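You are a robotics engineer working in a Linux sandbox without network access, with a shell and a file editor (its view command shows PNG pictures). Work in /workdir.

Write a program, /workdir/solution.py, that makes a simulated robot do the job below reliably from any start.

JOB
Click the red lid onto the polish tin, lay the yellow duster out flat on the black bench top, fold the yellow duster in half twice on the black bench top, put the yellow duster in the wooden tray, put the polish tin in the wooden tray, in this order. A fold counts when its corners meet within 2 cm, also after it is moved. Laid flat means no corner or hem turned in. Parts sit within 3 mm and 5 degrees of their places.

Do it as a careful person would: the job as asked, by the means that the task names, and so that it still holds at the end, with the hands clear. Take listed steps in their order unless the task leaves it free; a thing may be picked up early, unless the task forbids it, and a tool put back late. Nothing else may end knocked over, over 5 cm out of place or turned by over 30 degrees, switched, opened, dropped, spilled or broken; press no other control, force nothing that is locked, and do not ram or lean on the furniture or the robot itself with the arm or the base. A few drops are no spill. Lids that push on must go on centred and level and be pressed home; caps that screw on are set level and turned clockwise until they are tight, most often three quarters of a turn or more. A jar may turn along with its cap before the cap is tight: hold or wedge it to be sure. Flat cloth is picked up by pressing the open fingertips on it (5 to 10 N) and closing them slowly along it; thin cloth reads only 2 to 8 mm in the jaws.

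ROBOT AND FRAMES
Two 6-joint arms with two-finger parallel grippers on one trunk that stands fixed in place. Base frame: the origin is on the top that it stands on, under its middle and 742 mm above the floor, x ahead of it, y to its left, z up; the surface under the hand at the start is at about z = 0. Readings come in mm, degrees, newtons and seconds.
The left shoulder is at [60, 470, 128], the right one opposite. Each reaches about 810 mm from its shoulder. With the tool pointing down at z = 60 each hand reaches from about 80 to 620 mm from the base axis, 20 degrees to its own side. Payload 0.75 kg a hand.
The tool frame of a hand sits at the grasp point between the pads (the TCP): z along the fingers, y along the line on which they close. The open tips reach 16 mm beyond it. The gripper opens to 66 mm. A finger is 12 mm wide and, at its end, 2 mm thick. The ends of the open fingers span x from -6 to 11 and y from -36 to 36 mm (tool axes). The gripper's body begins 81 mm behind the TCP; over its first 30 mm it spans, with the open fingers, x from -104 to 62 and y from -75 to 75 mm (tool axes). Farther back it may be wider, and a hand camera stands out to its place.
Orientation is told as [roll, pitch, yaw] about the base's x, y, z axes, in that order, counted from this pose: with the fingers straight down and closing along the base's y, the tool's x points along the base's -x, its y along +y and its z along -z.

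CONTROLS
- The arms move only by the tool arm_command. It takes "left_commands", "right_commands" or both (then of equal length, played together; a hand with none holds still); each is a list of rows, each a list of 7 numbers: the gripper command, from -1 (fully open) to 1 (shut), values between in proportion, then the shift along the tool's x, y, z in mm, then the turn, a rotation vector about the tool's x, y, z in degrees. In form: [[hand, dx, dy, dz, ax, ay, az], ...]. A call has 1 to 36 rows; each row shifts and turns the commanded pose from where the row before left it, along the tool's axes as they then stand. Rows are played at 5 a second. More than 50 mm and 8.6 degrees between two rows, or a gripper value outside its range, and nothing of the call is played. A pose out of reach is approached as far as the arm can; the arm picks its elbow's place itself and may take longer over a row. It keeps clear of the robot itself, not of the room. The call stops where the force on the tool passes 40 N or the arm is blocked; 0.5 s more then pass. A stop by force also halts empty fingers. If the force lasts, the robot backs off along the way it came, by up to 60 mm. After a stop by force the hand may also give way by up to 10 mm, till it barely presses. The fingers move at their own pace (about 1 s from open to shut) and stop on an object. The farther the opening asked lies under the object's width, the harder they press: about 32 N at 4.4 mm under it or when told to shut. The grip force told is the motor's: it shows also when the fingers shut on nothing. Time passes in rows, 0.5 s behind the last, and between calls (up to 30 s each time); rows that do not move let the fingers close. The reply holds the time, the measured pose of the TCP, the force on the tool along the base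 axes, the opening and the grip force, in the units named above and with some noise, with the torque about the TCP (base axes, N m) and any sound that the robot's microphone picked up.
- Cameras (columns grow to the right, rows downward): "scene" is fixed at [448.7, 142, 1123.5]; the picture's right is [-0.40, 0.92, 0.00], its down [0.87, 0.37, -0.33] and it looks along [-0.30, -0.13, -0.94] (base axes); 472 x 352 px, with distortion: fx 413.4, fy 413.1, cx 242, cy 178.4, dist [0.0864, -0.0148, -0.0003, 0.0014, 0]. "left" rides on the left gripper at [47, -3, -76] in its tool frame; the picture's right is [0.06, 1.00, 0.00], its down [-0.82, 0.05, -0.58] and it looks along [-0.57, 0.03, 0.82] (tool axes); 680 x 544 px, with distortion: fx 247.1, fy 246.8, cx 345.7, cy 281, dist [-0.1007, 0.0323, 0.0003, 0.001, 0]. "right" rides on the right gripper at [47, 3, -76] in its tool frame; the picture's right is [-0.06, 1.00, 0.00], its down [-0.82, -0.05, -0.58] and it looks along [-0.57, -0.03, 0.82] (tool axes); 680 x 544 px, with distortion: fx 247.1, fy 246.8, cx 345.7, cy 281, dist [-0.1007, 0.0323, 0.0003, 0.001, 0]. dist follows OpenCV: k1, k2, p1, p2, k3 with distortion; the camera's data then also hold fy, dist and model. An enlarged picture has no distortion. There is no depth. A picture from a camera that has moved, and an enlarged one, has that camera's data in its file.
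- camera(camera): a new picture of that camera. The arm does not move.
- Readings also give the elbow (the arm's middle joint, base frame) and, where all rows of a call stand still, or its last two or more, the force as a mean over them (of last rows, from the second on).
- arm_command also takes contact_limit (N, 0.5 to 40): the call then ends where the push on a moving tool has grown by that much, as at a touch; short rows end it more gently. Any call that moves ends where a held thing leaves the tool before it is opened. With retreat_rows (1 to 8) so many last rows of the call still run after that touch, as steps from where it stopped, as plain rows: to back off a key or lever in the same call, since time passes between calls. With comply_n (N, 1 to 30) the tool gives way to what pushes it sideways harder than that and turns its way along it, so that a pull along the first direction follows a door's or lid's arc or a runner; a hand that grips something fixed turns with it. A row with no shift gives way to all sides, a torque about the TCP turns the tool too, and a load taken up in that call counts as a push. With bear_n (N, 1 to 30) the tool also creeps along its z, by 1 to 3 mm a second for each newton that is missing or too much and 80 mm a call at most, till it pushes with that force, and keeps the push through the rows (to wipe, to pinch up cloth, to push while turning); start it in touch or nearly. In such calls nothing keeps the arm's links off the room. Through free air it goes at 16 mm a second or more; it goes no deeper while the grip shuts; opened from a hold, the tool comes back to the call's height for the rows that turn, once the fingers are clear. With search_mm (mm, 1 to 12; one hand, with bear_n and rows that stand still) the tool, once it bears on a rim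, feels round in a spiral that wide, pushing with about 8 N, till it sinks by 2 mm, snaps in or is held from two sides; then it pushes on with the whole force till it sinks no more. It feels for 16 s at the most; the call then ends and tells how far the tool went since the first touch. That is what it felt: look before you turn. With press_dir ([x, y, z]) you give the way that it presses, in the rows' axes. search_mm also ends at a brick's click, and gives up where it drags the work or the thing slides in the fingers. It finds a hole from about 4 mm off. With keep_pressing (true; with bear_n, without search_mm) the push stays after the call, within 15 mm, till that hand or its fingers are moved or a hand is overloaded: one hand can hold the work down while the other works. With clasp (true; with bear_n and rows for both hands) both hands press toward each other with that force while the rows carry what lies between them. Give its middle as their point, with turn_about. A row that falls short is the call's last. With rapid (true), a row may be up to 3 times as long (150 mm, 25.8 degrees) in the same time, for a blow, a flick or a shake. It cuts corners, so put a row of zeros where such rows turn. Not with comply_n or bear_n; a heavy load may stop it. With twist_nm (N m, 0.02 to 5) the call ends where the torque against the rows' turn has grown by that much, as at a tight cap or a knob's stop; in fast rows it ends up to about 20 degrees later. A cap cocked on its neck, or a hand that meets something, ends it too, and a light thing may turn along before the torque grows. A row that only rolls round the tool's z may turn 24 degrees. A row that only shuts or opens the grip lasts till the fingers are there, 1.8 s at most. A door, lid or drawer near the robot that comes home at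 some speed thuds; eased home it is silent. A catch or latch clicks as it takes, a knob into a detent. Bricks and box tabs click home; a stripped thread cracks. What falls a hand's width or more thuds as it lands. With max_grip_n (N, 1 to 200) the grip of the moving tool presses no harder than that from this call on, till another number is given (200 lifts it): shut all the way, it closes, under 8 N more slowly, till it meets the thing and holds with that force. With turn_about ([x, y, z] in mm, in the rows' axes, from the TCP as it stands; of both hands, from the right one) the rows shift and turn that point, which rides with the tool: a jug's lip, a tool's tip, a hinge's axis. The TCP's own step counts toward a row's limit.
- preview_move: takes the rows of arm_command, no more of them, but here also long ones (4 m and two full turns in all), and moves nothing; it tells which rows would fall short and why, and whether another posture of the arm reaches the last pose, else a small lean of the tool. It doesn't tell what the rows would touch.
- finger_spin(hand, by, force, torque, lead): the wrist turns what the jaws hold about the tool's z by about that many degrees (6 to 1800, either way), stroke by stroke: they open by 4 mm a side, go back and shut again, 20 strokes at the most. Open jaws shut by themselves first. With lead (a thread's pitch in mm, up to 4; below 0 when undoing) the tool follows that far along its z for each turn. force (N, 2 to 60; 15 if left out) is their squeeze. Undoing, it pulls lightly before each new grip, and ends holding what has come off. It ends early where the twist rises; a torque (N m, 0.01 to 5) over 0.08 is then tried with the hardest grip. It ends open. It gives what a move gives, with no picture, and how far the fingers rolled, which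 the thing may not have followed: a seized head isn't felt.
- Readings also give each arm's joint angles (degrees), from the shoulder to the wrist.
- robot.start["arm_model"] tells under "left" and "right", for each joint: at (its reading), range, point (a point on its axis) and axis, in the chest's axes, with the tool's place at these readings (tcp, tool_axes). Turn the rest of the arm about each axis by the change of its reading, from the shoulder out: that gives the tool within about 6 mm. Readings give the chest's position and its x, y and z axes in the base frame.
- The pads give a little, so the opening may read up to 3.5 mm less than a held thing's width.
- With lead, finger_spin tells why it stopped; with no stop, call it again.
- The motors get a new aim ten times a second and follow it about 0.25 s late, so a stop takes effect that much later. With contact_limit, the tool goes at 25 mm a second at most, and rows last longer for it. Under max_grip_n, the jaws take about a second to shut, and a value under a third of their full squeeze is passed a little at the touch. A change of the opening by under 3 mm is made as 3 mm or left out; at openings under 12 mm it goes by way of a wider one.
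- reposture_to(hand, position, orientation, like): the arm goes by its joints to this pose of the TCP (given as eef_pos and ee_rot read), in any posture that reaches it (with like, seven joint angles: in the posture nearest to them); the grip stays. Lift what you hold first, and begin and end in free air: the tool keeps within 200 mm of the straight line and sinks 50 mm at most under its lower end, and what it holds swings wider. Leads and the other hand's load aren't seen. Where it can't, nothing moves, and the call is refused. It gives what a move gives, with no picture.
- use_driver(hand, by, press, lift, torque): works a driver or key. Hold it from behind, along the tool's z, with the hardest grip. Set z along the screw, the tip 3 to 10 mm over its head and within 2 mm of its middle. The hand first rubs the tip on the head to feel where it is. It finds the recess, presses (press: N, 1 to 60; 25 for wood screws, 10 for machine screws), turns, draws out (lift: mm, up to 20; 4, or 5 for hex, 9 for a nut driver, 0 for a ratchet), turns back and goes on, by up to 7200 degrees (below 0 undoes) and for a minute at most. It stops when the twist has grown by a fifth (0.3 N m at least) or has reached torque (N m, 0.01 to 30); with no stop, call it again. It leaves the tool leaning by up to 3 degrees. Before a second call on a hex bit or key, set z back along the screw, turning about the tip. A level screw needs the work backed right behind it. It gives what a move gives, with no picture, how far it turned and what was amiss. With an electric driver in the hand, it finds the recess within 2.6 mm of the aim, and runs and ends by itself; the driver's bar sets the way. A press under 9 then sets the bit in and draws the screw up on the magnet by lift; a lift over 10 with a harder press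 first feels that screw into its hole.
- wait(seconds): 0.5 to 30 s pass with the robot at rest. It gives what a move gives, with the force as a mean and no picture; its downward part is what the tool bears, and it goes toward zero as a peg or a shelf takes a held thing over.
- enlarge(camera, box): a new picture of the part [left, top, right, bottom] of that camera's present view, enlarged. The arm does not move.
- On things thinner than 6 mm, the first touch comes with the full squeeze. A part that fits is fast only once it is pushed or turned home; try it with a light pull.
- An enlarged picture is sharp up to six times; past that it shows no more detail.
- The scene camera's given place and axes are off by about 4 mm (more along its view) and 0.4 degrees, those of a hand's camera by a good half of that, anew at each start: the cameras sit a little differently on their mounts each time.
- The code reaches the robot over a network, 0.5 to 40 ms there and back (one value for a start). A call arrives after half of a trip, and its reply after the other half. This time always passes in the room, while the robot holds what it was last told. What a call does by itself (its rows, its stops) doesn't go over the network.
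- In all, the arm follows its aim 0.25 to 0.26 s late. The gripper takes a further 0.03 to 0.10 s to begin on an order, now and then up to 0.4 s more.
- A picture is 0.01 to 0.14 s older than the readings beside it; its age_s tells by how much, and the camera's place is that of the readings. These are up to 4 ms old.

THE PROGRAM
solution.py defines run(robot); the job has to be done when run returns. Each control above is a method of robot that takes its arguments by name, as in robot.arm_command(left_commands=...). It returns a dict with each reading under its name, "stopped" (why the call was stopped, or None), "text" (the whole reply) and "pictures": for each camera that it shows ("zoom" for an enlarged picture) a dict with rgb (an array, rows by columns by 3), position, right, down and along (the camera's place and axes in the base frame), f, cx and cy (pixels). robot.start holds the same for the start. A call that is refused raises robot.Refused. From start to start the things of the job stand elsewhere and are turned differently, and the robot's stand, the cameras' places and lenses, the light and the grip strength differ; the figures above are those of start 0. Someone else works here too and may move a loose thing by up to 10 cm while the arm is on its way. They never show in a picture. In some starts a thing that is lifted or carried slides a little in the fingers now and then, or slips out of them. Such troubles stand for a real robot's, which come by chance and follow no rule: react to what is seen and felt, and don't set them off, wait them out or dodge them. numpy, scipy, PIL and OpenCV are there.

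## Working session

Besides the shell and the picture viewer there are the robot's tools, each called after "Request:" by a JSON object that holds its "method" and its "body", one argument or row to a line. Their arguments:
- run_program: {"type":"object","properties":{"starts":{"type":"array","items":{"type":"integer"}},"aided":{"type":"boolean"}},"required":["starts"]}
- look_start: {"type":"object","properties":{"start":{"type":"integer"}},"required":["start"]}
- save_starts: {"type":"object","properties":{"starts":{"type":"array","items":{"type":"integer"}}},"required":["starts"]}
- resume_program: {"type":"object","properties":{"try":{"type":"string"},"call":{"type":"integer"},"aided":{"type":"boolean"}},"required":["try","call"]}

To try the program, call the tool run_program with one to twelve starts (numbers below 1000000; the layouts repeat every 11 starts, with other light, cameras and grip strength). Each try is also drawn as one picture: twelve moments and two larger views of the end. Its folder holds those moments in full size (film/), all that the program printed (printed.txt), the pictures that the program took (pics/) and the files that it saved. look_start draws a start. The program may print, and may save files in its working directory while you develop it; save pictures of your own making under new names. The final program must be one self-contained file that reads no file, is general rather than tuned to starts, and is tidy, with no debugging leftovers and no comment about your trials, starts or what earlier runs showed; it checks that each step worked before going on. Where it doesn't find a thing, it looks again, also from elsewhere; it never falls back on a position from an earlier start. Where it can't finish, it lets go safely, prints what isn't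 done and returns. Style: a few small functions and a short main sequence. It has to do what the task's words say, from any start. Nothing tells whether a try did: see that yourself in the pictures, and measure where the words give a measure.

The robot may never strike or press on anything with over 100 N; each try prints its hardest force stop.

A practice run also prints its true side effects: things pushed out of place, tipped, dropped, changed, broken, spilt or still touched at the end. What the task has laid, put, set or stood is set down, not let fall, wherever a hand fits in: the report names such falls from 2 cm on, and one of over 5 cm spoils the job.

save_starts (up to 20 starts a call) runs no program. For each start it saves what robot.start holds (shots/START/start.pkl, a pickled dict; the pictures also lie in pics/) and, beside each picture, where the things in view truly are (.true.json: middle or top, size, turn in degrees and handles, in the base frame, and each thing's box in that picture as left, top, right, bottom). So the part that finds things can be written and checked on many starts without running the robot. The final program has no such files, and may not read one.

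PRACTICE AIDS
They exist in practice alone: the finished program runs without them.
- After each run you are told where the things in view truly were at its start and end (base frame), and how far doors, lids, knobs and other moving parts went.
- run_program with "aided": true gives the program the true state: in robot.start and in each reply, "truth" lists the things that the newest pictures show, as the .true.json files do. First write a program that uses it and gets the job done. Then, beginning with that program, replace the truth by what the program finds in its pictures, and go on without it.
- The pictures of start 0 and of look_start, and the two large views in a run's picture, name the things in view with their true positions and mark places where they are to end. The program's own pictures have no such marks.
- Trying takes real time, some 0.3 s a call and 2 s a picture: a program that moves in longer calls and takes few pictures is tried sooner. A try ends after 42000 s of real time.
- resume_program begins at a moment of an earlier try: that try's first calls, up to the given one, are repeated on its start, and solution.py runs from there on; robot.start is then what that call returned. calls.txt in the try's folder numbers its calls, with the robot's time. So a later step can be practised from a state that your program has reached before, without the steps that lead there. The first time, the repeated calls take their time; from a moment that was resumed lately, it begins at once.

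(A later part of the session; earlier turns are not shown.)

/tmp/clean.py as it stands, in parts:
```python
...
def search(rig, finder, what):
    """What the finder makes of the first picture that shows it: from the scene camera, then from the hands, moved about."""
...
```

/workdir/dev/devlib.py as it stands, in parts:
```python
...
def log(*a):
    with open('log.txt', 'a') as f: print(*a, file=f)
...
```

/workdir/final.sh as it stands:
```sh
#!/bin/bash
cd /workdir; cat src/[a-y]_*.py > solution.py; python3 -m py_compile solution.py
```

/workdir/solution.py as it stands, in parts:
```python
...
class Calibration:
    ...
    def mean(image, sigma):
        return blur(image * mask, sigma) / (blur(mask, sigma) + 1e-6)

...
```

```bash
cd /workdir && python3 - <<'E'
import cv2,numpy as np
t=[cv2.resize(cv2.imread(f'runs/081_start327/k_{c}.png'),(520,400)) for c in ('scene','left','right')]
cv2.imwrite('v/z.png',np.hstack(t))
E
cat runs/081_start327/log.txt
# history of overhang lays in logged runs: edge length, cover before -> true corners after
python3 - <<'E'
import glob,re,numpy as np
rows=[]
for f in sorted(glob.glob('/workdir/runs/*/log.txt')):
    L=open(f).read().splitlines(); cov=None
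    for i,l in enumerate(L):
        m=re.search(r'LIE.*cover=([\d.]+)',l)
        if m: cov=float(m[1])
        m=re.search(r'> sheet \*x twist (-?\d+) length (\d+) worth ([\d.]+)',l)
        if m:
            seg=[]
            for l2 in L[i+1:]:
                seg.append(l2)
                if 'LIE' in l2: break
            if any('> sheet' in s for s in seg) or not any('pinch' in s and 'True' in s for s in seg) or 'LIE' not in seg[-1]: continue
            c2=float(re.search(r'cover=([\d.]+)',seg[-1])[1]); C=re.search(r'(\[\[.*\]\])',seg[-1])
            rows.append((int(m[2]),int(m[1]),cov,c2,f.split('/')[3],C[1] if C else ''))
print(len(rows))
for r in sorted(rows):
    if r[0]<296: print(r)
a=np.array([r[:4] for r in rows if r[2]],float)
for lo,hi in ((0,250),(250,275),(275,296),(296,400)):
    b=a[(a[:,0]>=lo)&(a[:,0]<hi)]; print(lo,hi,len(b),np.round(np.percentile(b[:,3],[0,10,50,90]),2) if len(b) else '')
E
```

```text
   now t=258 left tip=[451.5 -49.6  16.5] z=[0.44, -0.18, -0.88] F=[-6.4, 10.9, -0.2] w=3.4 q=[-58.3  51.   51.4  19.8  55.5 156.2] 
   now t=258 right tip=[ 429.4 -210.6   19.5] z=[0.01, 0.55, -0.84] F=[-5.3, -1.4, 0.1] w=2.5 q=[ 21.   20.1 108.9  44.5  46.5 -52.9] 
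   duster now [[426, -19, -2], [427, -206, 7], [179, -174, 1], [261, -39, 9]] open 0.54 top 43.0 pairs 187 all 292 xy 292
259
(186, -92, 0.819, 0.557, '044_start105', '[[266, -7, 1], [196, -216, 1], [408, -232, -72], [409, -28, 1]]')
(193, 4, 0.852, 0.688, '068_start266', '[[422, -207, -58], [394, 40, 1], [185, 35, 1], [181, -168, 1]]')
(201, -89, 0.817, 0.64, '049_start210', '[[173, 19, 1], [184, -222, 1], [412, -236, -62], [417, 24, -1]]')
(214, -9, 0.859, 0.702, '060_start240', '[[420, -225, -58], [386, -10, 1], [145, -23, 1], [169, -257, 15]]')
(214, 89, 0.922, 0.787, '063_start260', '[[453, 245, 1], [437, 41, 5], [208, -66, 2], [187, 189, 1]]')
(215, -93, 0.793, 0.759, '060_start230', '[[160, 40, 2], [415, -61, -19], [377, -252, 2], [144, -269, 5]]')
(220, -82, 0.849, 0.811, '063_start256', '[[152, -295, 1], [159, 14, 1], [404, -3, -56], [411, -261, -6]]')
(226, -2, 0.809, 0.674, '063_start250', '[[150, 43, 1], [371, -45, 1], [426, -232, -52], [187, -214, 1]]')
(227, -85, 0.883, 0.571, '054_start210', '[[136, -155, 4], [155, -27, 1], [418, -30, -55], [370, -225, 1]]')
(233, 4, 0.838, 0.827, '054_start212', '[[80, -274, 2], [315, -203, 1], [387, -33, 5], [113, -14, 1]]')
(235, -3, 0.822, 0.793, '063_start260', '[[447, 253, 1], [432, 59, 21], [186, -69, 1], [195, 199, 1]]')
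(236, -91, 0.842, 0.796, '043_start100', '[[165, -316, 3], [166, -16, 1], [409, -27, -60], [387, -272, 7]]')
(241, -85, 0.785, 0.677, '068_start264', '[[413, -17, -58], [186, -4, 16], [197, -284, 18], [417, -270, -26]]')
(241, 84, 0.827, 0.875, '054_start117', '[[143, 284, 1], [383, 286, 1], [497, 37, 1], [214, 1, 17]]')
(242, -1, 0.825, 0.746, '044_start108', '[[143, 33, 9], [174, -259, 12], [442, -246, -55], [360, -60, 1]]')
(242, 1, 0.878, 0.75, '044_start105', '[[430, -12, -1], [162, -23, 1], [168, -307, 1], [405, -249, -52]]')
(244, -90, 0.841, 0.541, '060_start240', '[[234, -309, 1], [416, -291, -71], [416, -31, -83], [261, -25, 2]]')
(244, -89, 0.898, 0.776, '043_start108', '[[139, -301, 1], [379, -249, 3], [418, -36, -74], [197, -11, 1]]')
(246, -86, 0.789, 0.765, '063_start258', '[[175, 17, 1], [163, -254, 15], [419, -269, -56], [377, -60, 1]]')
(246, -8, 0.792, 0.71, '063_start257', '[[374, -72, 1], [195, -15, 1], [149, -262, 1], [414, -270, -30]]')
(249, -92, 0.881, 0.768, '043_start107', '[[416, 22, -77], [410, -265, -37], [150, -251, 13], [191, 47, 8]]')
(249, -3, 0.956, 0.664, '068_start266', '[[427, -257, -58], [420, -18, -1], [137, -38, 4], [169, -271, 1]]')
(250, -89, 0.95, 0.757, '060_start223', '[[415, -281, -62], [430, 11, -72], [179, 36, 1], [178, -260, 11]]')
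(252, 88, 0.95, 0.875, '044_start117', '[[123, 299, 6], [177, -5, 1], [458, 43, 1], [366, 253, 7]]')
(253, -100, 0.95, 0.564, '054_start108', '[[164, -7, 1], [407, -78, 3], [407, -269, -56], [164, -250, 1]]')
(253, 81, 0.96, 0.942, '043_start117', '[[133, 317, 2], [154, 7, 1], [456, 22, 2], [377, 273, 8]]')
(254, -92, 0.961, 0.784, '054_start107', '[[148, -322, 3], [202, -30, 1], [400, -65, -67], [411, -313, -2]]')
(255, -99, 0.811, 0.631, '068_start266', '[[197, 28, 1], [206, -205, 20], [409, -277, -49], [400, -71, -57]]')
(255, -4, 0.948, 0.667, '063_start254', '[[422, -261, -49], [212, -209, 1], [151, -92, 1], [350, -46, 8]]')
(255, 89, 0.787, 0.93, '044_start106', '[[401, 269, 1], [464, 38, 2], [198, -21, 2], [158, 278, 12]]')
(255, 89, 0.959, 0.776, '044_start106', '[[455, 272, 1], [418, 46, 9], [173, 20, 8], [160, 231, 10]]')
(256, -9, 0.798, 0.816, '044_start103', '[[143, 32, 1], [382, -50, 15], [412, -273, -33], [143, -280, 9]]')
(256, 5, 0.921, 0.838, '063_start255', '[[422, -34, -24], [367, -287, 6], [154, -355, 1], [168, -79, 1]]')
(259, -87, 0.944, 0.814, '043_start100', '[[147, -319, 1], [165, -14, 1], [412, -34, -61], [422, -323, -45]]')
(260, -90, 0.956, 0.745, '054_start108', '[[413, -296, -56], [203, -247, 1], [172, 25, 5], [403, -13, -60]]')
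(261, -88, 0.958, 0.79, '054_start103', '[[413, -54, -67], [401, -303, 5], [142, -328, 4], [172, -24, 7]]')
(261, 83, 0.96, 0.91, '063_start260', '[[499, 48, 1], [239, 28, 1], [140, 296, 4], [378, 284, 13]]')
(262, -96, 0.994, 0.775, '043_start104', '[[160, 18, 5], [398, 4, -51], [410, -290, -51], [209, -249, 2]]')
(262, 7, 0.875, 0.913, '043_start106', '[[384, 60, 10], [414, 275, 1], [143, 313, 7], [147, 14, 2]]')
(264, -91, 0.886, 0.708, '068_start270', '[[218, 34, 1], [172, -269, 5], [409, -317, -59], [408, -22, -108]]')
(264, -88, 0.789, 0.753, '063_start259', '[[408, -287, -46], [421, 0, -77], [193, 47, 1], [159, -253, 1]]')
(264, -87, 0.914, 0.792, '063_start254', '[[408, -278, -40], [152, -254, 4], [183, 54, 3], [405, -5, -49]]')
(265, -2, 0.81, 0.74, '054_start107', '[[415, -300, -60], [178, -289, 1], [168, -31, 1], [402, -37, 3]]')
(266, 4, 0.81, 0.813, '054_start100', '[[416, -300, -31], [144, -315, 1], [167, -9, 1], [419, -47, -41]]')
(268, -89, 0.943, 0.739, '044_start108', '[[413, -283, -56], [415, -5, -66], [177, 33, 9], [169, -265, 19]]')
(268, -1, 0.826, 0.836, '053_start203', '[[420, -310, -42], [401, -77, 5], [151, -6, 1], [164, -310, 11]]')
(268, 105, 0.931, 0.843, '063_start260', '[[204, -57, 4], [184, 208, 1], [405, 289, 1], [409, 81, 6]]')
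(269, -91, 0.828, 0.601, '049_start210', '[[422, -35, -121], [272, -62, 11], [176, -279, 1], [406, -319, -66]]')
(269, -89, 0.998, 0.826, '043_start102', '[[410, -36, -55], [165, -12, 5], [143, -321, 1], [411, -299, -16]]')
(272, -86, 0.944, 0.787, '044_start107', '[[416, -294, -44], [161, -271, 11], [178, 30, 9], [411, -35, -36]]')
(273, 86, 0.819, 0.93, '060_start227', '[[483, 42, 3], [411, 274, 3], [138, 292, 1], [194, -1, 1]]')
(273, 86, 0.95, 0.917, '063_start260', '[[467, 287, 1], [438, 66, 14], [185, -35, 3], [197, 234, 4]]')
(274, -99, 0.956, 0.74, '063_start255', '[[415, -294, -42], [175, -241, 1], [198, 48, 1], [396, -15, -78]]')
(274, 10, 0.861, 0.805, '044_start104', '[[138, -323, 16], [438, -316, -13], [425, -32, -45], [177, -66, 2]]')
(274, 84, 0.959, 0.933, '044_start106', '[[157, 340, 1], [448, 286, 3], [470, 42, 2], [164, 35, 10]]')
(275, 11, 0.854, 0.77, '053_start110', '[[418, -54, -58], [185, -47, 22], [161, -337, 1], [411, -298, -19]]')
(278, -97, 0.867, 0.699, '043_start104', '[[414, -310, -45], [201, -233, 1], [213, 36, 6], [403, -37, -91]]')
(278, -97, 0.981, 0.798, '043_start102', '[[169, 22, 1], [162, -278, 9], [414, -302, -44], [397, -12, -58]]')
(278, -89, 0.798, 0.685, '044_start109', '[[165, -321, 1], [418, -303, -37], [406, -80, -58], [194, -67, 1]]')
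(280, -84, 0.839, 0.769, '053_start200', '[[193, 44, 1], [147, -263, 1], [408, -303, -37], [409, -10, -90]]')
(280, -47, 0.842, 0.054, '063_start257', '[[512, -71, -739], [431, -9, -734], [575, -5, -739], [320, -115, -736]]')
(280, 87, 0.931, 0.894, '044_start117', '[[460, 95, 1], [422, 291, 1], [159, 327, 1], [218, 65, 1]]')
(280, 92, 0.915, 0.897, '068_start271', '[[163, -8, 2], [143, 305, 2], [440, 310, 1], [460, 64, 4]]')
(281, 84, 0.807, 0.761, '044_start106', '[[212, 348, 2], [437, 242, 1], [436, 36, 16], [219, 47, 10]]')
(282, -93, 0.8, 0.747, '063_start251', '[[411, -316, -36], [427, -33, -93], [204, 35, 1], [160, -261, 9]]')
(284, -4, 0.909, 0.809, '049_start200', '[[166, -338, 15], [426, -309, -34], [416, -40, -32], [152, -40, 1]]')
(284, -1, 0.894, 0.783, '054_start110', '[[415, -311, -45], [429, -25, -42], [182, 17, 18], [167, -274, 1]]')
(285, -96, 0.921, 0.747, '054_start110', '[[165, -317, 1], [425, -317, -50], [414, -30, -77], [194, -23, 1]]')
(285, 1, 0.968, 0.821, '060_start228', '[[427, -31, -33], [162, -59, 1], [153, -353, 1], [436, -309, -30]]')
(288, -1, 0.786, 0.828, '054_start105', '[[412, -324, -42], [154, -313, 12], [152, -15, 12], [423, -22, -39]]')
(289, -90, 0.979, 0.763, '043_start108', '[[174, 13, 1], [168, -300, 1], [423, -313, -53], [401, -33, -65]]')
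(291, -92, 0.966, 0.799, '068_start273', '[[419, -310, -35], [142, -272, 1], [184, 35, 5], [404, -23, -68]]')
(294, -87, 0.897, 0.689, '044_start105', '[[432, -321, -78], [402, -43, -83], [191, -18, 3], [197, -330, 1]]')
(294, -1, 0.802, 0.299, '053_start108', '[[260, -83, 2], [422, -48, -51], [166, -36, 13], [192, -65, 1]]')
(295, -92, 0.949, 0.735, '060_start240', '[[408, -36, -89], [219, -13, 11], [159, -304, 2], [414, -323, -36]]')
(295, 75, 0.957, 0.902, '044_start106', '[[478, 42, 1], [206, 81, 3], [169, 348, 1], [447, 295, 1]]')
0 250 22 [0.54 0.58 0.75 0.81]
250 275 33 [0.56 0.68 0.79 0.93]
275 296 21 [0.05 0.68 0.77 0.89]
296 400 183 [0.46 0.76 0.81 0.92]
```

View /workdir/v/z.png

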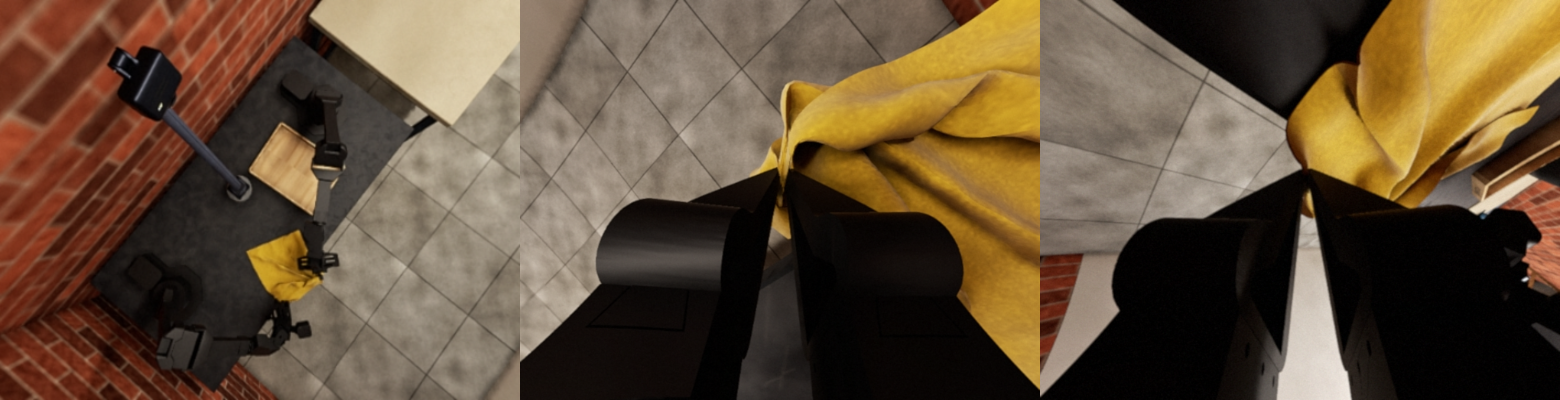

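```bash
cd /workdir && ./final.sh && python3 - <<'E'
import glob,re,numpy as np
rows=[]
for f in sorted(glob.glob('/workdir/runs/*/log.txt')):
    L=open(f).read().splitlines(); cov=None
    for i,l in enumerate(L):
        m=re.search(r'LIE.*cover=([\d.]+)',l)
        if m: cov=float(m[1])
        m=re.search(r'> sheet \*x twist (-?\d+) length (\d+) worth ([\d.]+)',l)
        if m:
            seg=[]
            for l2 in L[i+1:]:
                seg.append(l2)
                if 'LIE' in l2: break
            if any('> sheet' in s for s in seg) or not any('pinch' in s and 'True' in s for s in seg) or 'LIE' not in seg[-1]: continue
            C=re.search(r'(\[\[.*\]\])',seg[-1]); st=int(f.split('start')[1].split('/')[0].split('_')[0])
            if not C or st%11==7 or cov is None: continue
            C=np.array(eval(C[1])); x=np.sort(C[:,0]); rows.append((int(m[2]),cov,x[:2].mean(),C[:,2].min(),float(re.search(r'cover=([\d.]+)',seg[-1])[1])))
a=np.array(rows)
for cl,ch in ((0,0.86),(0.86,0.9),(0.9,0.97),(0.97,2)):
  for lo,hi in ((0,290),(290,400)):
    b=a[(a[:,0]>=lo)&(a[:,0]<hi)&(a[:,1]>=cl)&(a[:,1]<ch)]
    if len(b): print('cover',cl,ch,'len',lo,hi,len(b),'tail',np.sort(b[:,2])[-4:],'lowest',np.sort(b[:,3])[:4])
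E
cat > dev/tones.py <<'E'
import glob,cv2,numpy as np,sys,json,runpy
G=runpy.run_path('/workdir/solution.py')['run'].__globals__
def load(p):
    d=json.load(open(p[:-4]+'.json')); d={k:(np.array(v,float) if isinstance(v,list) else v) for k,v in d.items()}; d['rgb']=cv2.imread(p)[...,::-1].copy(); return d
def tone(pic):
    m=G['coloured'](pic,*G['YELLOW']); h,s,_=cv2.split(cv2.cvtColor(G['blur'](pic['rgb'],0.8)/255,cv2.COLOR_RGB2HSV))
    return round(float(np.percentile(np.append((h*s)[m],0),70)),1)
for d in sorted(glob.glob('runs/080_*')+glob.glob('runs/077_*')+glob.glob('runs/069_*')):
    z=sorted(glob.glob(d+'/pics/*_zoom.png'),key=lambda p:int(p.split('/')[-1].split('_')[0]))[4:]
    t=[tone(load(p)) for p in z[:24]]; s=sorted(glob.glob(d+'/pics/*_scene.png'))[0]
    print(d[5:],'scene0',tone(load(s)),'first',t[0],'min',min(t),'max',max(t))
for p in ['080_start329/pics/435_left','080_start329/pics/434_scene','080_start329/pics/419_left','080_start327/pics/222_left','080_start327/pics/217_scene','080_start327/pics/218_left']: print(p,tone(load(f'runs/{p}.png')))
E
python3 dev/tones.py; python3 dev/packets.py 080; cat src/k_fold.py src/l_tray.py; grep -n "find_duster\|yellow(" src/*.py
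```

```text
cover 0 0.86 len 0 290 27 tail [224.  231.  247.5 375.5] lowest [-739. -121.  -93.  -90.]
cover 0 0.86 len 290 400 15 tail [179.  183.  183.5 216.5] lowest [-103. -103.  -92.  -82.]
cover 0.86 0.9 len 0 290 8 tail [170.5 174.5 195.  207. ] lowest [-108.  -91.  -77.  -74.]
cover 0.86 0.9 len 290 400 19 tail [195.  208.5 215.  235. ] lowest [-125. -121.  -84.  -83.]
cover 0.9 0.97 len 0 290 16 tail [179.5 181.5 186.5 187.5] lowest [-78. -77. -72. -67.]
cover 0.9 0.97 len 290 400 38 tail [180.  181.5 181.5 189. ] lowest [-89. -85. -82. -78.]
cover 0.97 2 len 0 290 4 tail [154.  165.5 171.  184.5] lowest [-65. -58. -55. -51.]
cover 0.97 2 len 290 400 86 tail [179. 180. 180. 199.] lowest [-93. -92. -82. -81.]
069_start300 scene0 33.0 first 34.2 min 34.2 max 35.9
069_start301 scene0 33.5 first 34.7 min 34.7 max 36.4
069_start302 scene0 29.6 first 31.2 min 31.2 max 34.5
069_start303 scene0 32.2 first 33.5 min 33.4 max 35.3
069_start305 scene0 33.6 first 34.5 min 34.5 max 36.4
069_start306 scene0 34.8 first 35.8 min 35.8 max 37.8
069_start307 scene0 33.2 first 34.1 min 34.1 max 35.8
069_start308 scene0 33.5 first 35.0 min 35.0 max 36.5
069_start309 scene0 34.1 first 34.8 min 34.8 max 37.7
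069_start310 scene0 29.9 first 30.7 min 30.7 max 33.4
069_start311 scene0 32.9 first 34.1 min 34.0 max 35.7
069_start312 scene0 33.9 first 35.6 min 35.6 max 38.0
077_start313 scene0 31.4 first 32.2 min 32.2 max 34.8
077_start314 scene0 32.8 first 34.2 min 34.1 max 36.1
077_start316 scene0 33.1 first 34.0 min 34.0 max 35.5
077_start317 scene0 35.6 first 36.3 min 36.3 max 38.0
077_start318 scene0 34.0 first 34.9 min 34.9 max 36.7
077_start319 scene0 33.4 first 34.9 min 34.9 max 36.6
077_start320 scene0 32.7 first 33.4 min 33.4 max 35.6
077_start321 scene0 33.5 first 34.0 min 34.0 max 36.6
077_start322 scene0 33.7 first 34.5 min 34.5 max 36.2
077_start323 scene0 32.3 first 33.4 min 33.4 max 36.0
077_start324 scene0 32.4 first 33.2 min 33.2 max 36.0
077_start325 scene0 32.9 first 34.0 min 34.0 max 35.8
080_start327 scene0 32.5 first 34.0 min 18.4 max 36.1
080_start328 scene0 30.5 first 33.2 min 33.2 max 35.2
080_start329 scene0 31.7 first 32.8 min 17.3 max 34.7
080_start330 scene0 33.5 first 35.2 min 35.1 max 36.6
080_start331 scene0 33.5 first 35.0 min 35.0 max 37.2
080_start332 scene0 32.4 first 33.4 min 33.4 max 35.8
080_start333 scene0 34.3 first 35.0 min 34.9 max 36.1
080_start334 scene0 31.1 first 32.3 min 32.3 max 34.8
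080_start335 scene0 32.4 first 33.3 min 33.2 max 35.8
080_start336 scene0 32.8 first 34.1 min 34.0 max 35.8
080_start337 scene0 32.1 first 33.5 min 33.5 max 35.5
080_start329/pics/435_left 17.4
080_start329/pics/434_scene 17.5
080_start329/pics/419_left 17.7
080_start327/pics/222_left 18.1
080_start327/pics/217_scene 18.7
080_start327/pics/218_left 18.0
327 
328 403:(268,-174) 164x320 416:(272,-80) 321x160 427:(278,-79) 318x160 441:(193,-79) 163x162 455:(193,-79) 163x162 467:(359,16) 164x161 484:(191,218) 163x163
329 
330 361:(255,-168) 160x318 374:(268,-69) 317x159 385:(270,-68) 315x159 400:(187,-60) 160x162 414:(187,-60) 160x162 426:(346,20) 161x160 442:(190,230) 160x164
331 537:(260,-174) 159x318 550:(266,-78) 313x159 561:(269,-76) 314x159 576:(189,-76) 160x163 590:(188,-76) 160x163 602:(350,21) 164x159 618:(182,230) 161x162
332 248:(260,-177) 161x322 261:(265,-81) 320x160 272:(274,-82) 314x160 289:(191,-79) 164x162 303:(191,-79) 164x162 315:(358,-22) 163x162 332:(194,219) 162x166
333 424:(261,-169) 161x319 437:(266,-75) 319x159 451:(274,-76) 315x158 467:(196,-72) 158x161 481:(189,-66) 159x162 493:(350,36) 163x161 509:(108,218) 162x164
334 347:(263,-165) 158x317 360:(274,-72) 315x158 371:(277,-71) 314x158 386:(196,-66) 158x164 400:(195,-65) 158x164 412:(355,-42) 162x159 428:(189,193) 158x164
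335 354:(271,-188) 161x317 367:(277,-94) 314x157 378:(282,-92) 312x157 393:(197,-85) 156x163 407:(197,-85) 156x163 419:(361,19) 165x157 436:(189,209) 161x160
336 702:(267,-180) 162x323 715:(272,-81) 319x160 726:(278,-80) 313x159 741:(200,-80) 160x163 755:(199,-79) 161x162 767:(358,29) 166x161 784:(128,197) 161x160
337 


# ---------------------------------------------------------------- folding the duster

# The way of the fingertips that lay one end of the strip on the other: the share of the way, how high, and the hands' tilt.
ARC = (0.12, 46, 30), (0.32, 104, 16), (0.52, 140, 4), (0.68, 126, -8), (0.84, 88, -18), (0.96, 38, -18), (1, 18, -18)


def fold(rig, ends, insets, way, crease, drag, pinch, lean=0, stretch=0, tilt=0, dip=0):
    """Pinch the cloth's middle line near both ends (far hand first), lift it so that the halves hang together, and lay them along a way.

    The crease comes to lie at the given place, once the loose ends have been drawn straight over a length `drag`.
    """
    line = unit(ends[1] - ends[0])
    ahead = np.cross(line, Z) * np.sign(np.cross(line, Z) @ (way + 0.5 * X))
    drape = Drape(sum(ends) / 2, ahead, wrap(bearing(way) - bearing(ahead)), crease - (SIDE / 2 + drag) * way, SIDE / 2, drag, dip=dip)
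    spots = {rig.far: ends[0] + insets[0] * line, rig.near: ends[1] - insets[1] * line}
    plans = {hand: first(plan_hand(hand, drape._replace(tilt=share * tilt), spot, bearing(ahead), yaw, pinch.opening, stretch, lean=lean)
                         for share in (1, 0.5, 0) for yaw in yaws_for(hand, spot, bearing(ahead))) for hand, spot in spots.items()}
    return all(plans.values()) and lift_and_lay(rig, plans, pinch)


def fold_once(rig, points, wider):
    """Fold the flat duster into a strip. Where the bench's front is in reach, its hems are drawn up over that."""
    s, pairs = side(rig.near), by_hand(rig, squared(points))
    middle, line = sum(pairs.values()).mean(0) / 2, unit(pairs[rig.near].mean(0) - pairs[rig.far].mean(0))
    way, crease, drag, dip = (-X, vec(rig.front - 240, 175 * s, 0), 100, 30) if rig.front else (-s * Y, vec(BACK + SIDE / 2, 13 * s, 0), 50, 0)
    return fold(rig, crossings(points, middle, line), (9, 9), way, crease, drag, Pinch(47 + wider, 10), tilt=28, dip=dip)


def fold_again(rig, points, wider):
    """Fold the strip into a square whose new crease faces the robot. The middle line stands square on the strip's open edge."""
    s, (a, b) = side(rig.near), by_hand(rig, corners(points))[rig.near]
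    line = unit(np.cross(a - b, Z)) * np.sign(np.cross(a - b, Z)[1] * s)
    ends = crossings(points, (a + b) / 2 - SIDE / 4 * line, line)
    return fold(rig, ends, (10, 14), -X, vec(170, 68 * s, 0), 165, Pinch(46 + wider, 21, 28, layers=(FOUR_LAYERS[0], np.inf)), lean=30, stretch=-4, tilt=12)


def turn_strip(rig, points, wider):
    """Swivel the strip, which lies across the bench, so that its near end comes to the front and its open side faces the tray."""
    s, middle = side(rig.near), frame(points).mean(0)
    along = side_toward(points, s * Y)
    arm = (100 + wider) * along + 25 * side_toward(points, X)
    return swivel(rig, {rig.near: middle + arm, rig.far: middle - arm}, middle, vec(rig.front + LIP - SIDE / 2 - 9, 75 * s, 0), -bearing(along))


def turn_over(rig, points, wider):
    """Take the strip's front end by its faces and lay it on the rear end. True if both hands held it."""
    points = bring_to_front(rig, points, X, SIDE - wider / 2)
    if points is None:
        return False
    way, holds = side_toward(points, X), holds_at_front(rig, points, (23, 18))

    def course(hold, tilt, steepest):
        start, rear = hold + 7 * X, crossings(points, hold - 100 * way, way)[0]
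        end = rear + (SIDE + 14 - (start - rear) @ way) * way + 3 * side(rig.far) * Y
        arc = [Station(start + share * (end - start) + z * Z, way, max(angle, steepest)) for share, z, angle in ARC]
        return shovelling(hold, tilt) + arc + letting_go(arc[-1])

    plans = first(plan_courses({hand: course(hold, tilt, steepest) for hand, hold in holds.items()}, len(SHOVEL) + 2)
                  for tilt in (45, 40, 35) for steepest in (-18, -12, -6))
    if not (plans and take_by_faces(rig, plans, TWO_LAYERS)):
        return False
    follow(rig, part(plans, len(SHOVEL), -len(RELEASE)), 16)
    rig.settle({hand: poses[-len(RELEASE) - 1] for hand, poses in plans.items()}, 2.5, 1)
    rig.move(part(plans, -len(RELEASE)), pace=12)
    return True


def is_strip(points, slack=0):
    return is_folded(points, SIDE, SIDE / 2, slack)


def lies_across(points, slack=0):
    return is_strip(points, slack) and np.ptp(points[:, 1]) > np.ptp(points[:, 0]) - 60


def is_packet(points, slack=0):
    return is_folded(points, SIDE / 2, SIDE / 2, slack)


def pat(rig, points, along, level):
    """Skim outward over the four corners with the shut fingers and press them together, as the upper ones tend to curl up. The outline then.

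    Where the duster is folded at the bench's front, they lie `along` from its middle and on the far hand's side; else just opposite.
    """
    quad = corners(points)
    tip = quad[(quad @ (along + side(rig.far) * Y) * (1 if rig.front else -1)).argmax()]
    out = unit(tip - quad.mean(0))
    spot = at(tip - 46 * out, level + 13.5)
    for hand in (rig.far, rig.near):
        poses = (touching(spot, aim(yaw, lean)) for lean in LEANS[:9] for yaw in yaws_for(hand, spot, bearing(out)))
        if stroke := pull_in(hand, poses, 33 * out, None):
            if press_on(rig, {hand: stroke}):
                rig.move({hand: [(stroke.pose[0] + stroke.way, stroke.pose[1])]}, pace=8)
                rig.grip([hand], 0, 5, **pressing(rig, [hand], 4))
            rig.lift([hand], 60)
            break
    return survey(rig, level + 5)


def fold_twice(rig, points):
    """Make both folds, trying again where the hands have left the duster as it was. Its outline, or None if a fold went wrong."""
    second = [(turn_strip, lies_across, is_strip), (turn_over, is_strip, is_packet)] if rig.front else [(fold_again, is_strip, is_packet)]
    for step, before, after in [(fold_once, is_flat, is_strip), *second]:
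        for wider in (0, 4, 8, 2):
            step(rig, points, wider)
            points = survey(rig, 6)
            if not before(points, 12):
                break
        if not after(points):
            return None
    return pat(rig, points, -X, 0)


# ---------------------------------------------------------------- the tray

FLOOR, INNER = 6.0, vec(153, 113)  # the height of the tray's floor, and half its inner length and width
Tray = namedtuple("Tray", "middle length across")  # `length` points ahead, `across` away from where the duster is folded
Berth = namedtuple("Berth", "middle way run_up")  # where the duster is laid, along which way, and how much earlier it touches down
SCOOP, BITE = Pinch(52, 9, 14, layers=FOUR_LAYERS, gap=20), 36.0  # the folded duster is held so far from its last crease
# The way of the fingertips that hold it, on the bench and then in the tray: how far ahead, how high, the hands' tilt, the share of the run-up.
ASCENT = (SCOOP.opening / 2, 7, 6, 0), (0, 45, 6, 0), (-14, 110, 6, 0), (-20, 170, 10, 0)
DESCENT = (-169, 166, 20, 1), (-169, 142, 20, 1), (-139, 118, 20, 1), (-109, 103, 20, 1), (-73, 76, 16, 0.5), (-36, 41, 10, 0), (-12, 18, 6, 0), (0, 12, 3, 0)
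LEAVING = (12, 12, 0, 0), (25, 12, 0, 0), (28, 30, 0, 0), (28, 90, 0, 0)


def locate_tray(rig):
    park(rig)
    middle, angle = search(rig, find_tray, "tray")
    length = heading(angle) * np.sign(heading(angle)[0])
    return Tray(middle, length, np.cross(length, Z) * side(rig.near))


def room_in(tray, points):
    """How far the outermost of the points lies inside the tray's walls."""
    return (INNER - np.abs((points - tray.middle) @ np.column_stack([tray.length, tray.across]))).min()


def plan_carrier(hand, hold, middle, crease, berth, lean):
    """The poses in which a hand gathers up its end of the crease, rises, lays the duster in a berth and leaves; None if it cannot."""
    end = berth.middle + turn(wrap(bearing(berth.way) - bearing(crease)) * Z) @ (hold - middle)
    poses = [reaching(hand, place + (ahead - share * berth.run_up) * way + z * Z, yaw, (yaw,), (lean,), None, tilt * np.cross(Z, way))
             for place, way, course in ((hold, crease, ASCENT), (end, berth.way, DESCENT + LEAVING))
             for yaw in [bearing(way) + 90 * side(hand)] for ahead, z, tilt, share in course]
    if not all(poses) or min(norm((backed(pose, TOOL)[0] - SHOULDER[hand])[:2]) for pose in poses) < 105:
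        return None
    return Plan(poses[0], poses[1:len(ASCENT) + 1], poses[len(ASCENT) + 1:-4], [(*pose, width) for pose, width in zip(poses[-4:], (30, 56, 56, 56))])


def plan_carry(rig, points, crease, berths, deeper):
    """The poses in which both hands take the folded duster by its last crease to one of the berths, leaning as evenly as they can."""
    holds, middle = {}, frame(points).mean(0)
    for hand, inset in ((rig.far, 16 + deeper / 4), (rig.near, 23 + deeper / 2)):
        out = np.cross(crease, Z) * side(hand)
        edge = crossings(points, crossings(points, middle, crease)[1] - 32 * crease, out)[1]
        holds[hand] = crossings(points, edge - 35 * out, crease)[1] + (35 - inset) * out - (BITE + deeper) * crease
    plans = ({hand: plan_carrier(hand, holds[hand], middle, crease, berth, lean if hand == rig.near else 62 + deeper / 2 - lean) for hand in HANDS}
             for lean in range(32, 52, 3) for berth in berths)
    return first(plan for plan in plans if all(plan.values()))


def berths_in(rig, tray):
    """Berths that leave one end of the tray free. Where the tray stands far back, the loose ends are drawn in over its front rim."""
    places = ((50, 36), (60, 30)) if tray.middle[0] < 110 else ((20, 0), (-20, 0))
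    return [Berth(at(tray.middle + along * tray.length - aside * tray.across, FLOOR), turn(angle * side(rig.near) * Z) @ -tray.length, run_up)
            for along, run_up in places for aside, angle in ((0, 0), (10, 0), (5, 6), (20, 0), (13, 6), (0, -6), (6, 12))]


def lane_beside(rig, tray):
    """The y at which the folded duster lies at the bench's front: as far toward the tray as leaves room between them."""
    square = [vec(rig.front + LIP - behind, aside, 0) for behind in range(0, 157, 26) for aside in (-78, 78)]
    return next(y for y in np.arange(30, -400, -5) * side(rig.far) if max(room_in(tray, point + y * Y) for point in square) < -28)


# The way of the fingertips that hold the hems: how far ahead of where they take it, or short of where they leave it, how high, and their tilt.
HOIST = (-5, 50, 32), (-40, 120, 14), (-70, 176, 0)
LOWER = (160, 172, -10), (160, 148, -10), (135, 124, -13), (105, 103, -16), (70, 77, -18), (34, 43, -20), (12, 23, -20), (0, 17, -20)


def places_in(rig, tray):
    """Places for the folded duster that leave one end of the tray free and the hands clear of the other, each with the way it is laid."""
    ways = sorted(product((-38, -22, 22, 34), (1, -1)), key=lambda way: abs(tray.middle[0] + way[0] - 180) + 50 * (way[0] * way[1] > 30) - 8 * way[1])
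    return [(at(tray.middle + along * tray.length - aside * tray.across, FLOOR), sign * turn(angle * side(rig.near) * Z) @ tray.length)
            for aside, angle in ((0, 0), (12, 0), (5, 7), (0, -7), (20, 0), (5, 13), (-4, -13), (0, -19), (0, 19)) for along, sign in ways]


def carry_by_faces(rig, points, tray, deeper):
    """Take the folded duster by the hems that jut out over the front, and lay it in the tray. The way they face; None if a layer slipped out."""
    front, middle, holds = side_toward(points, X), frame(points).mean(0), holds_at_front(rig, points, (29 + deeper, 19))

    def course(hold, place, way, tilt, share):
        ahead, aside = np.array([front, np.cross(Z, front)]) @ (hold + 7 * X - middle)
        end = place + ahead * way + aside * np.cross(Z, way) * np.sign(way[0])
        up = [Station(hold + vec(beyond, 0, z), X, angle) for beyond, z, angle in HOIST]
        down = [Station(end - short * way + z * Z, -way, share * angle) for short, z, angle in LOWER]
        past_trunk = down[0]._replace(tip=down[0].tip + max(0, 170 - place[0] + 100 * way[0]) * X)
        return shovelling(hold, tilt) + up + [past_trunk] + down + letting_go(down[-1])

    hung = len(SHOVEL) + len(HOIST)
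    plans = first(plan_courses({hand: course(hold, *place, tilt, share) for hand, hold in holds.items()}, hung)
                  for tilt, share in ((45, 1), (45, 0.5), (38, 0.7), (35, 0.2)) for place in places_in(rig, tray))
    if not (plans and take_by_faces(rig, plans, ALL_LAYERS)):
        return front
    follow(rig, part(plans, len(SHOVEL), hung + 2), 28, rest=3)
    follow(rig, part(plans, hung + 2, -len(RELEASE)), 24)
    whole = holds_layers(rig, ALL_LAYERS - 0.3)
    rig.move(part(plans, -len(RELEASE)), pace=12)
    return unit(at(plans[rig.far][-len(RELEASE) - 1][0] - plans[rig.far][hung + 1][0], 0)) if whole else None


def lies_smooth(rig, points):
    """Whether no corner or hem is turned back on the folded duster in the tray, where it would cast a shadow well inside the outline."""
    grid = Map(frame(points).mean(0), 120, 1)
    picture = rig.look_at(grid.places.mean((0, 1)), 145)
    shade, = grid.draw(picture, blur(picture["rgb"][..., :2].sum(2), 1.0), z=FLOOR + 4)
    shadows = grid.places[shade < 0.85 * cv2.morphologyEx(shade, cv2.MORPH_CLOSE, disc(5))]
    insides = vec(*(depth(points, spot) for spot in shadows))
    at_corner = norm(shadows[:, None] - corners(points)).min(1) < 38
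    return (insides > 25).sum() < 100 and (insides[at_corner] > 12).sum() < 12


def put_in_tray(rig, points):
    """Lay the folded duster into the tray with both hands. True if it lies there, still folded."""
    held = side_toward(points, side(rig.far) * Y if rig.front else -X)
    length = norm(np.subtract(*crossings(points, frame(points).mean(0), held)))
    for attempt in range(7):
        tray, middle, held = locate_tray(rig), frame(points).mean(0), side_toward(points, held)
        if room_in(tray, points) > -3:
            return lies_smooth(rig, points) and is_packet(pat(rig, points, held, FLOOR), 6)
        if room_in(tray, middle) > 30:
            slide(rig, rig.far, at(middle, FLOOR), at(tray.middle + 22 * tray.length, FLOOR))
        elif rig.front:
            if (jutting := bring_to_front(rig, points, held, length, lane_beside(rig, tray))) is not None:
                held = carry_by_faces(rig, jutting, locate_tray(rig), 5 * (attempt % 3))
                if held is None:
                    break
        elif plans := plan_carry(rig, points, held, berths_in(rig, tray), 4 * (attempt % 3)):
            lift_and_lay(rig, plans, SCOOP, middle)
        else:
            slide(rig, rig.near, middle, vec(250, 70 * side(rig.near), 0))
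        points = survey(rig, 10)
        if not is_packet(points, 6):
            break
    return False


def pack_tin(rig):
    """Stand the tin in the free end of the tray; the near hand first passes it to where the far one can reach it."""
    for _ in range(8):
        tray, tin, points = locate_tray(rig), find_tin(rig), survey(rig, 10)
        if room_in(tray, tin) > 22:
            return
        if norm((tin - SHOULDER[rig.far])[:2]) < 565:
            places = [tray.middle + along * tray.length + across * tray.across for along in (-108, 108) for across in (-45, 0, 45)]
            move_tin(rig, rig.far, tin, at(min(places, key=lambda place: depth(points, place)), FLOOR), 44)
        else:
            move_tin(rig, rig.near, tin, vec(260, 25 * side(rig.near), 0), 12)
    raise Trouble("the tin is not in the tray")
src/e_find.py:67:def yellow(picture):
src/e_find.py:74:def find_duster(picture, z=3.0):
src/e_find.py:76:    for patch in patches(cv2.morphologyEx(np.uint8(yellow(picture)), cv2.MORPH_OPEN, disc(1)), 100)[:3]:
src/g_shape.py:20:    rough = search(rig, lambda picture: find_duster(picture, z), "duster")
src/g_shape.py:22:    points = find_duster(rig.look_at(at(middle, 0), radius + 35), z)
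```

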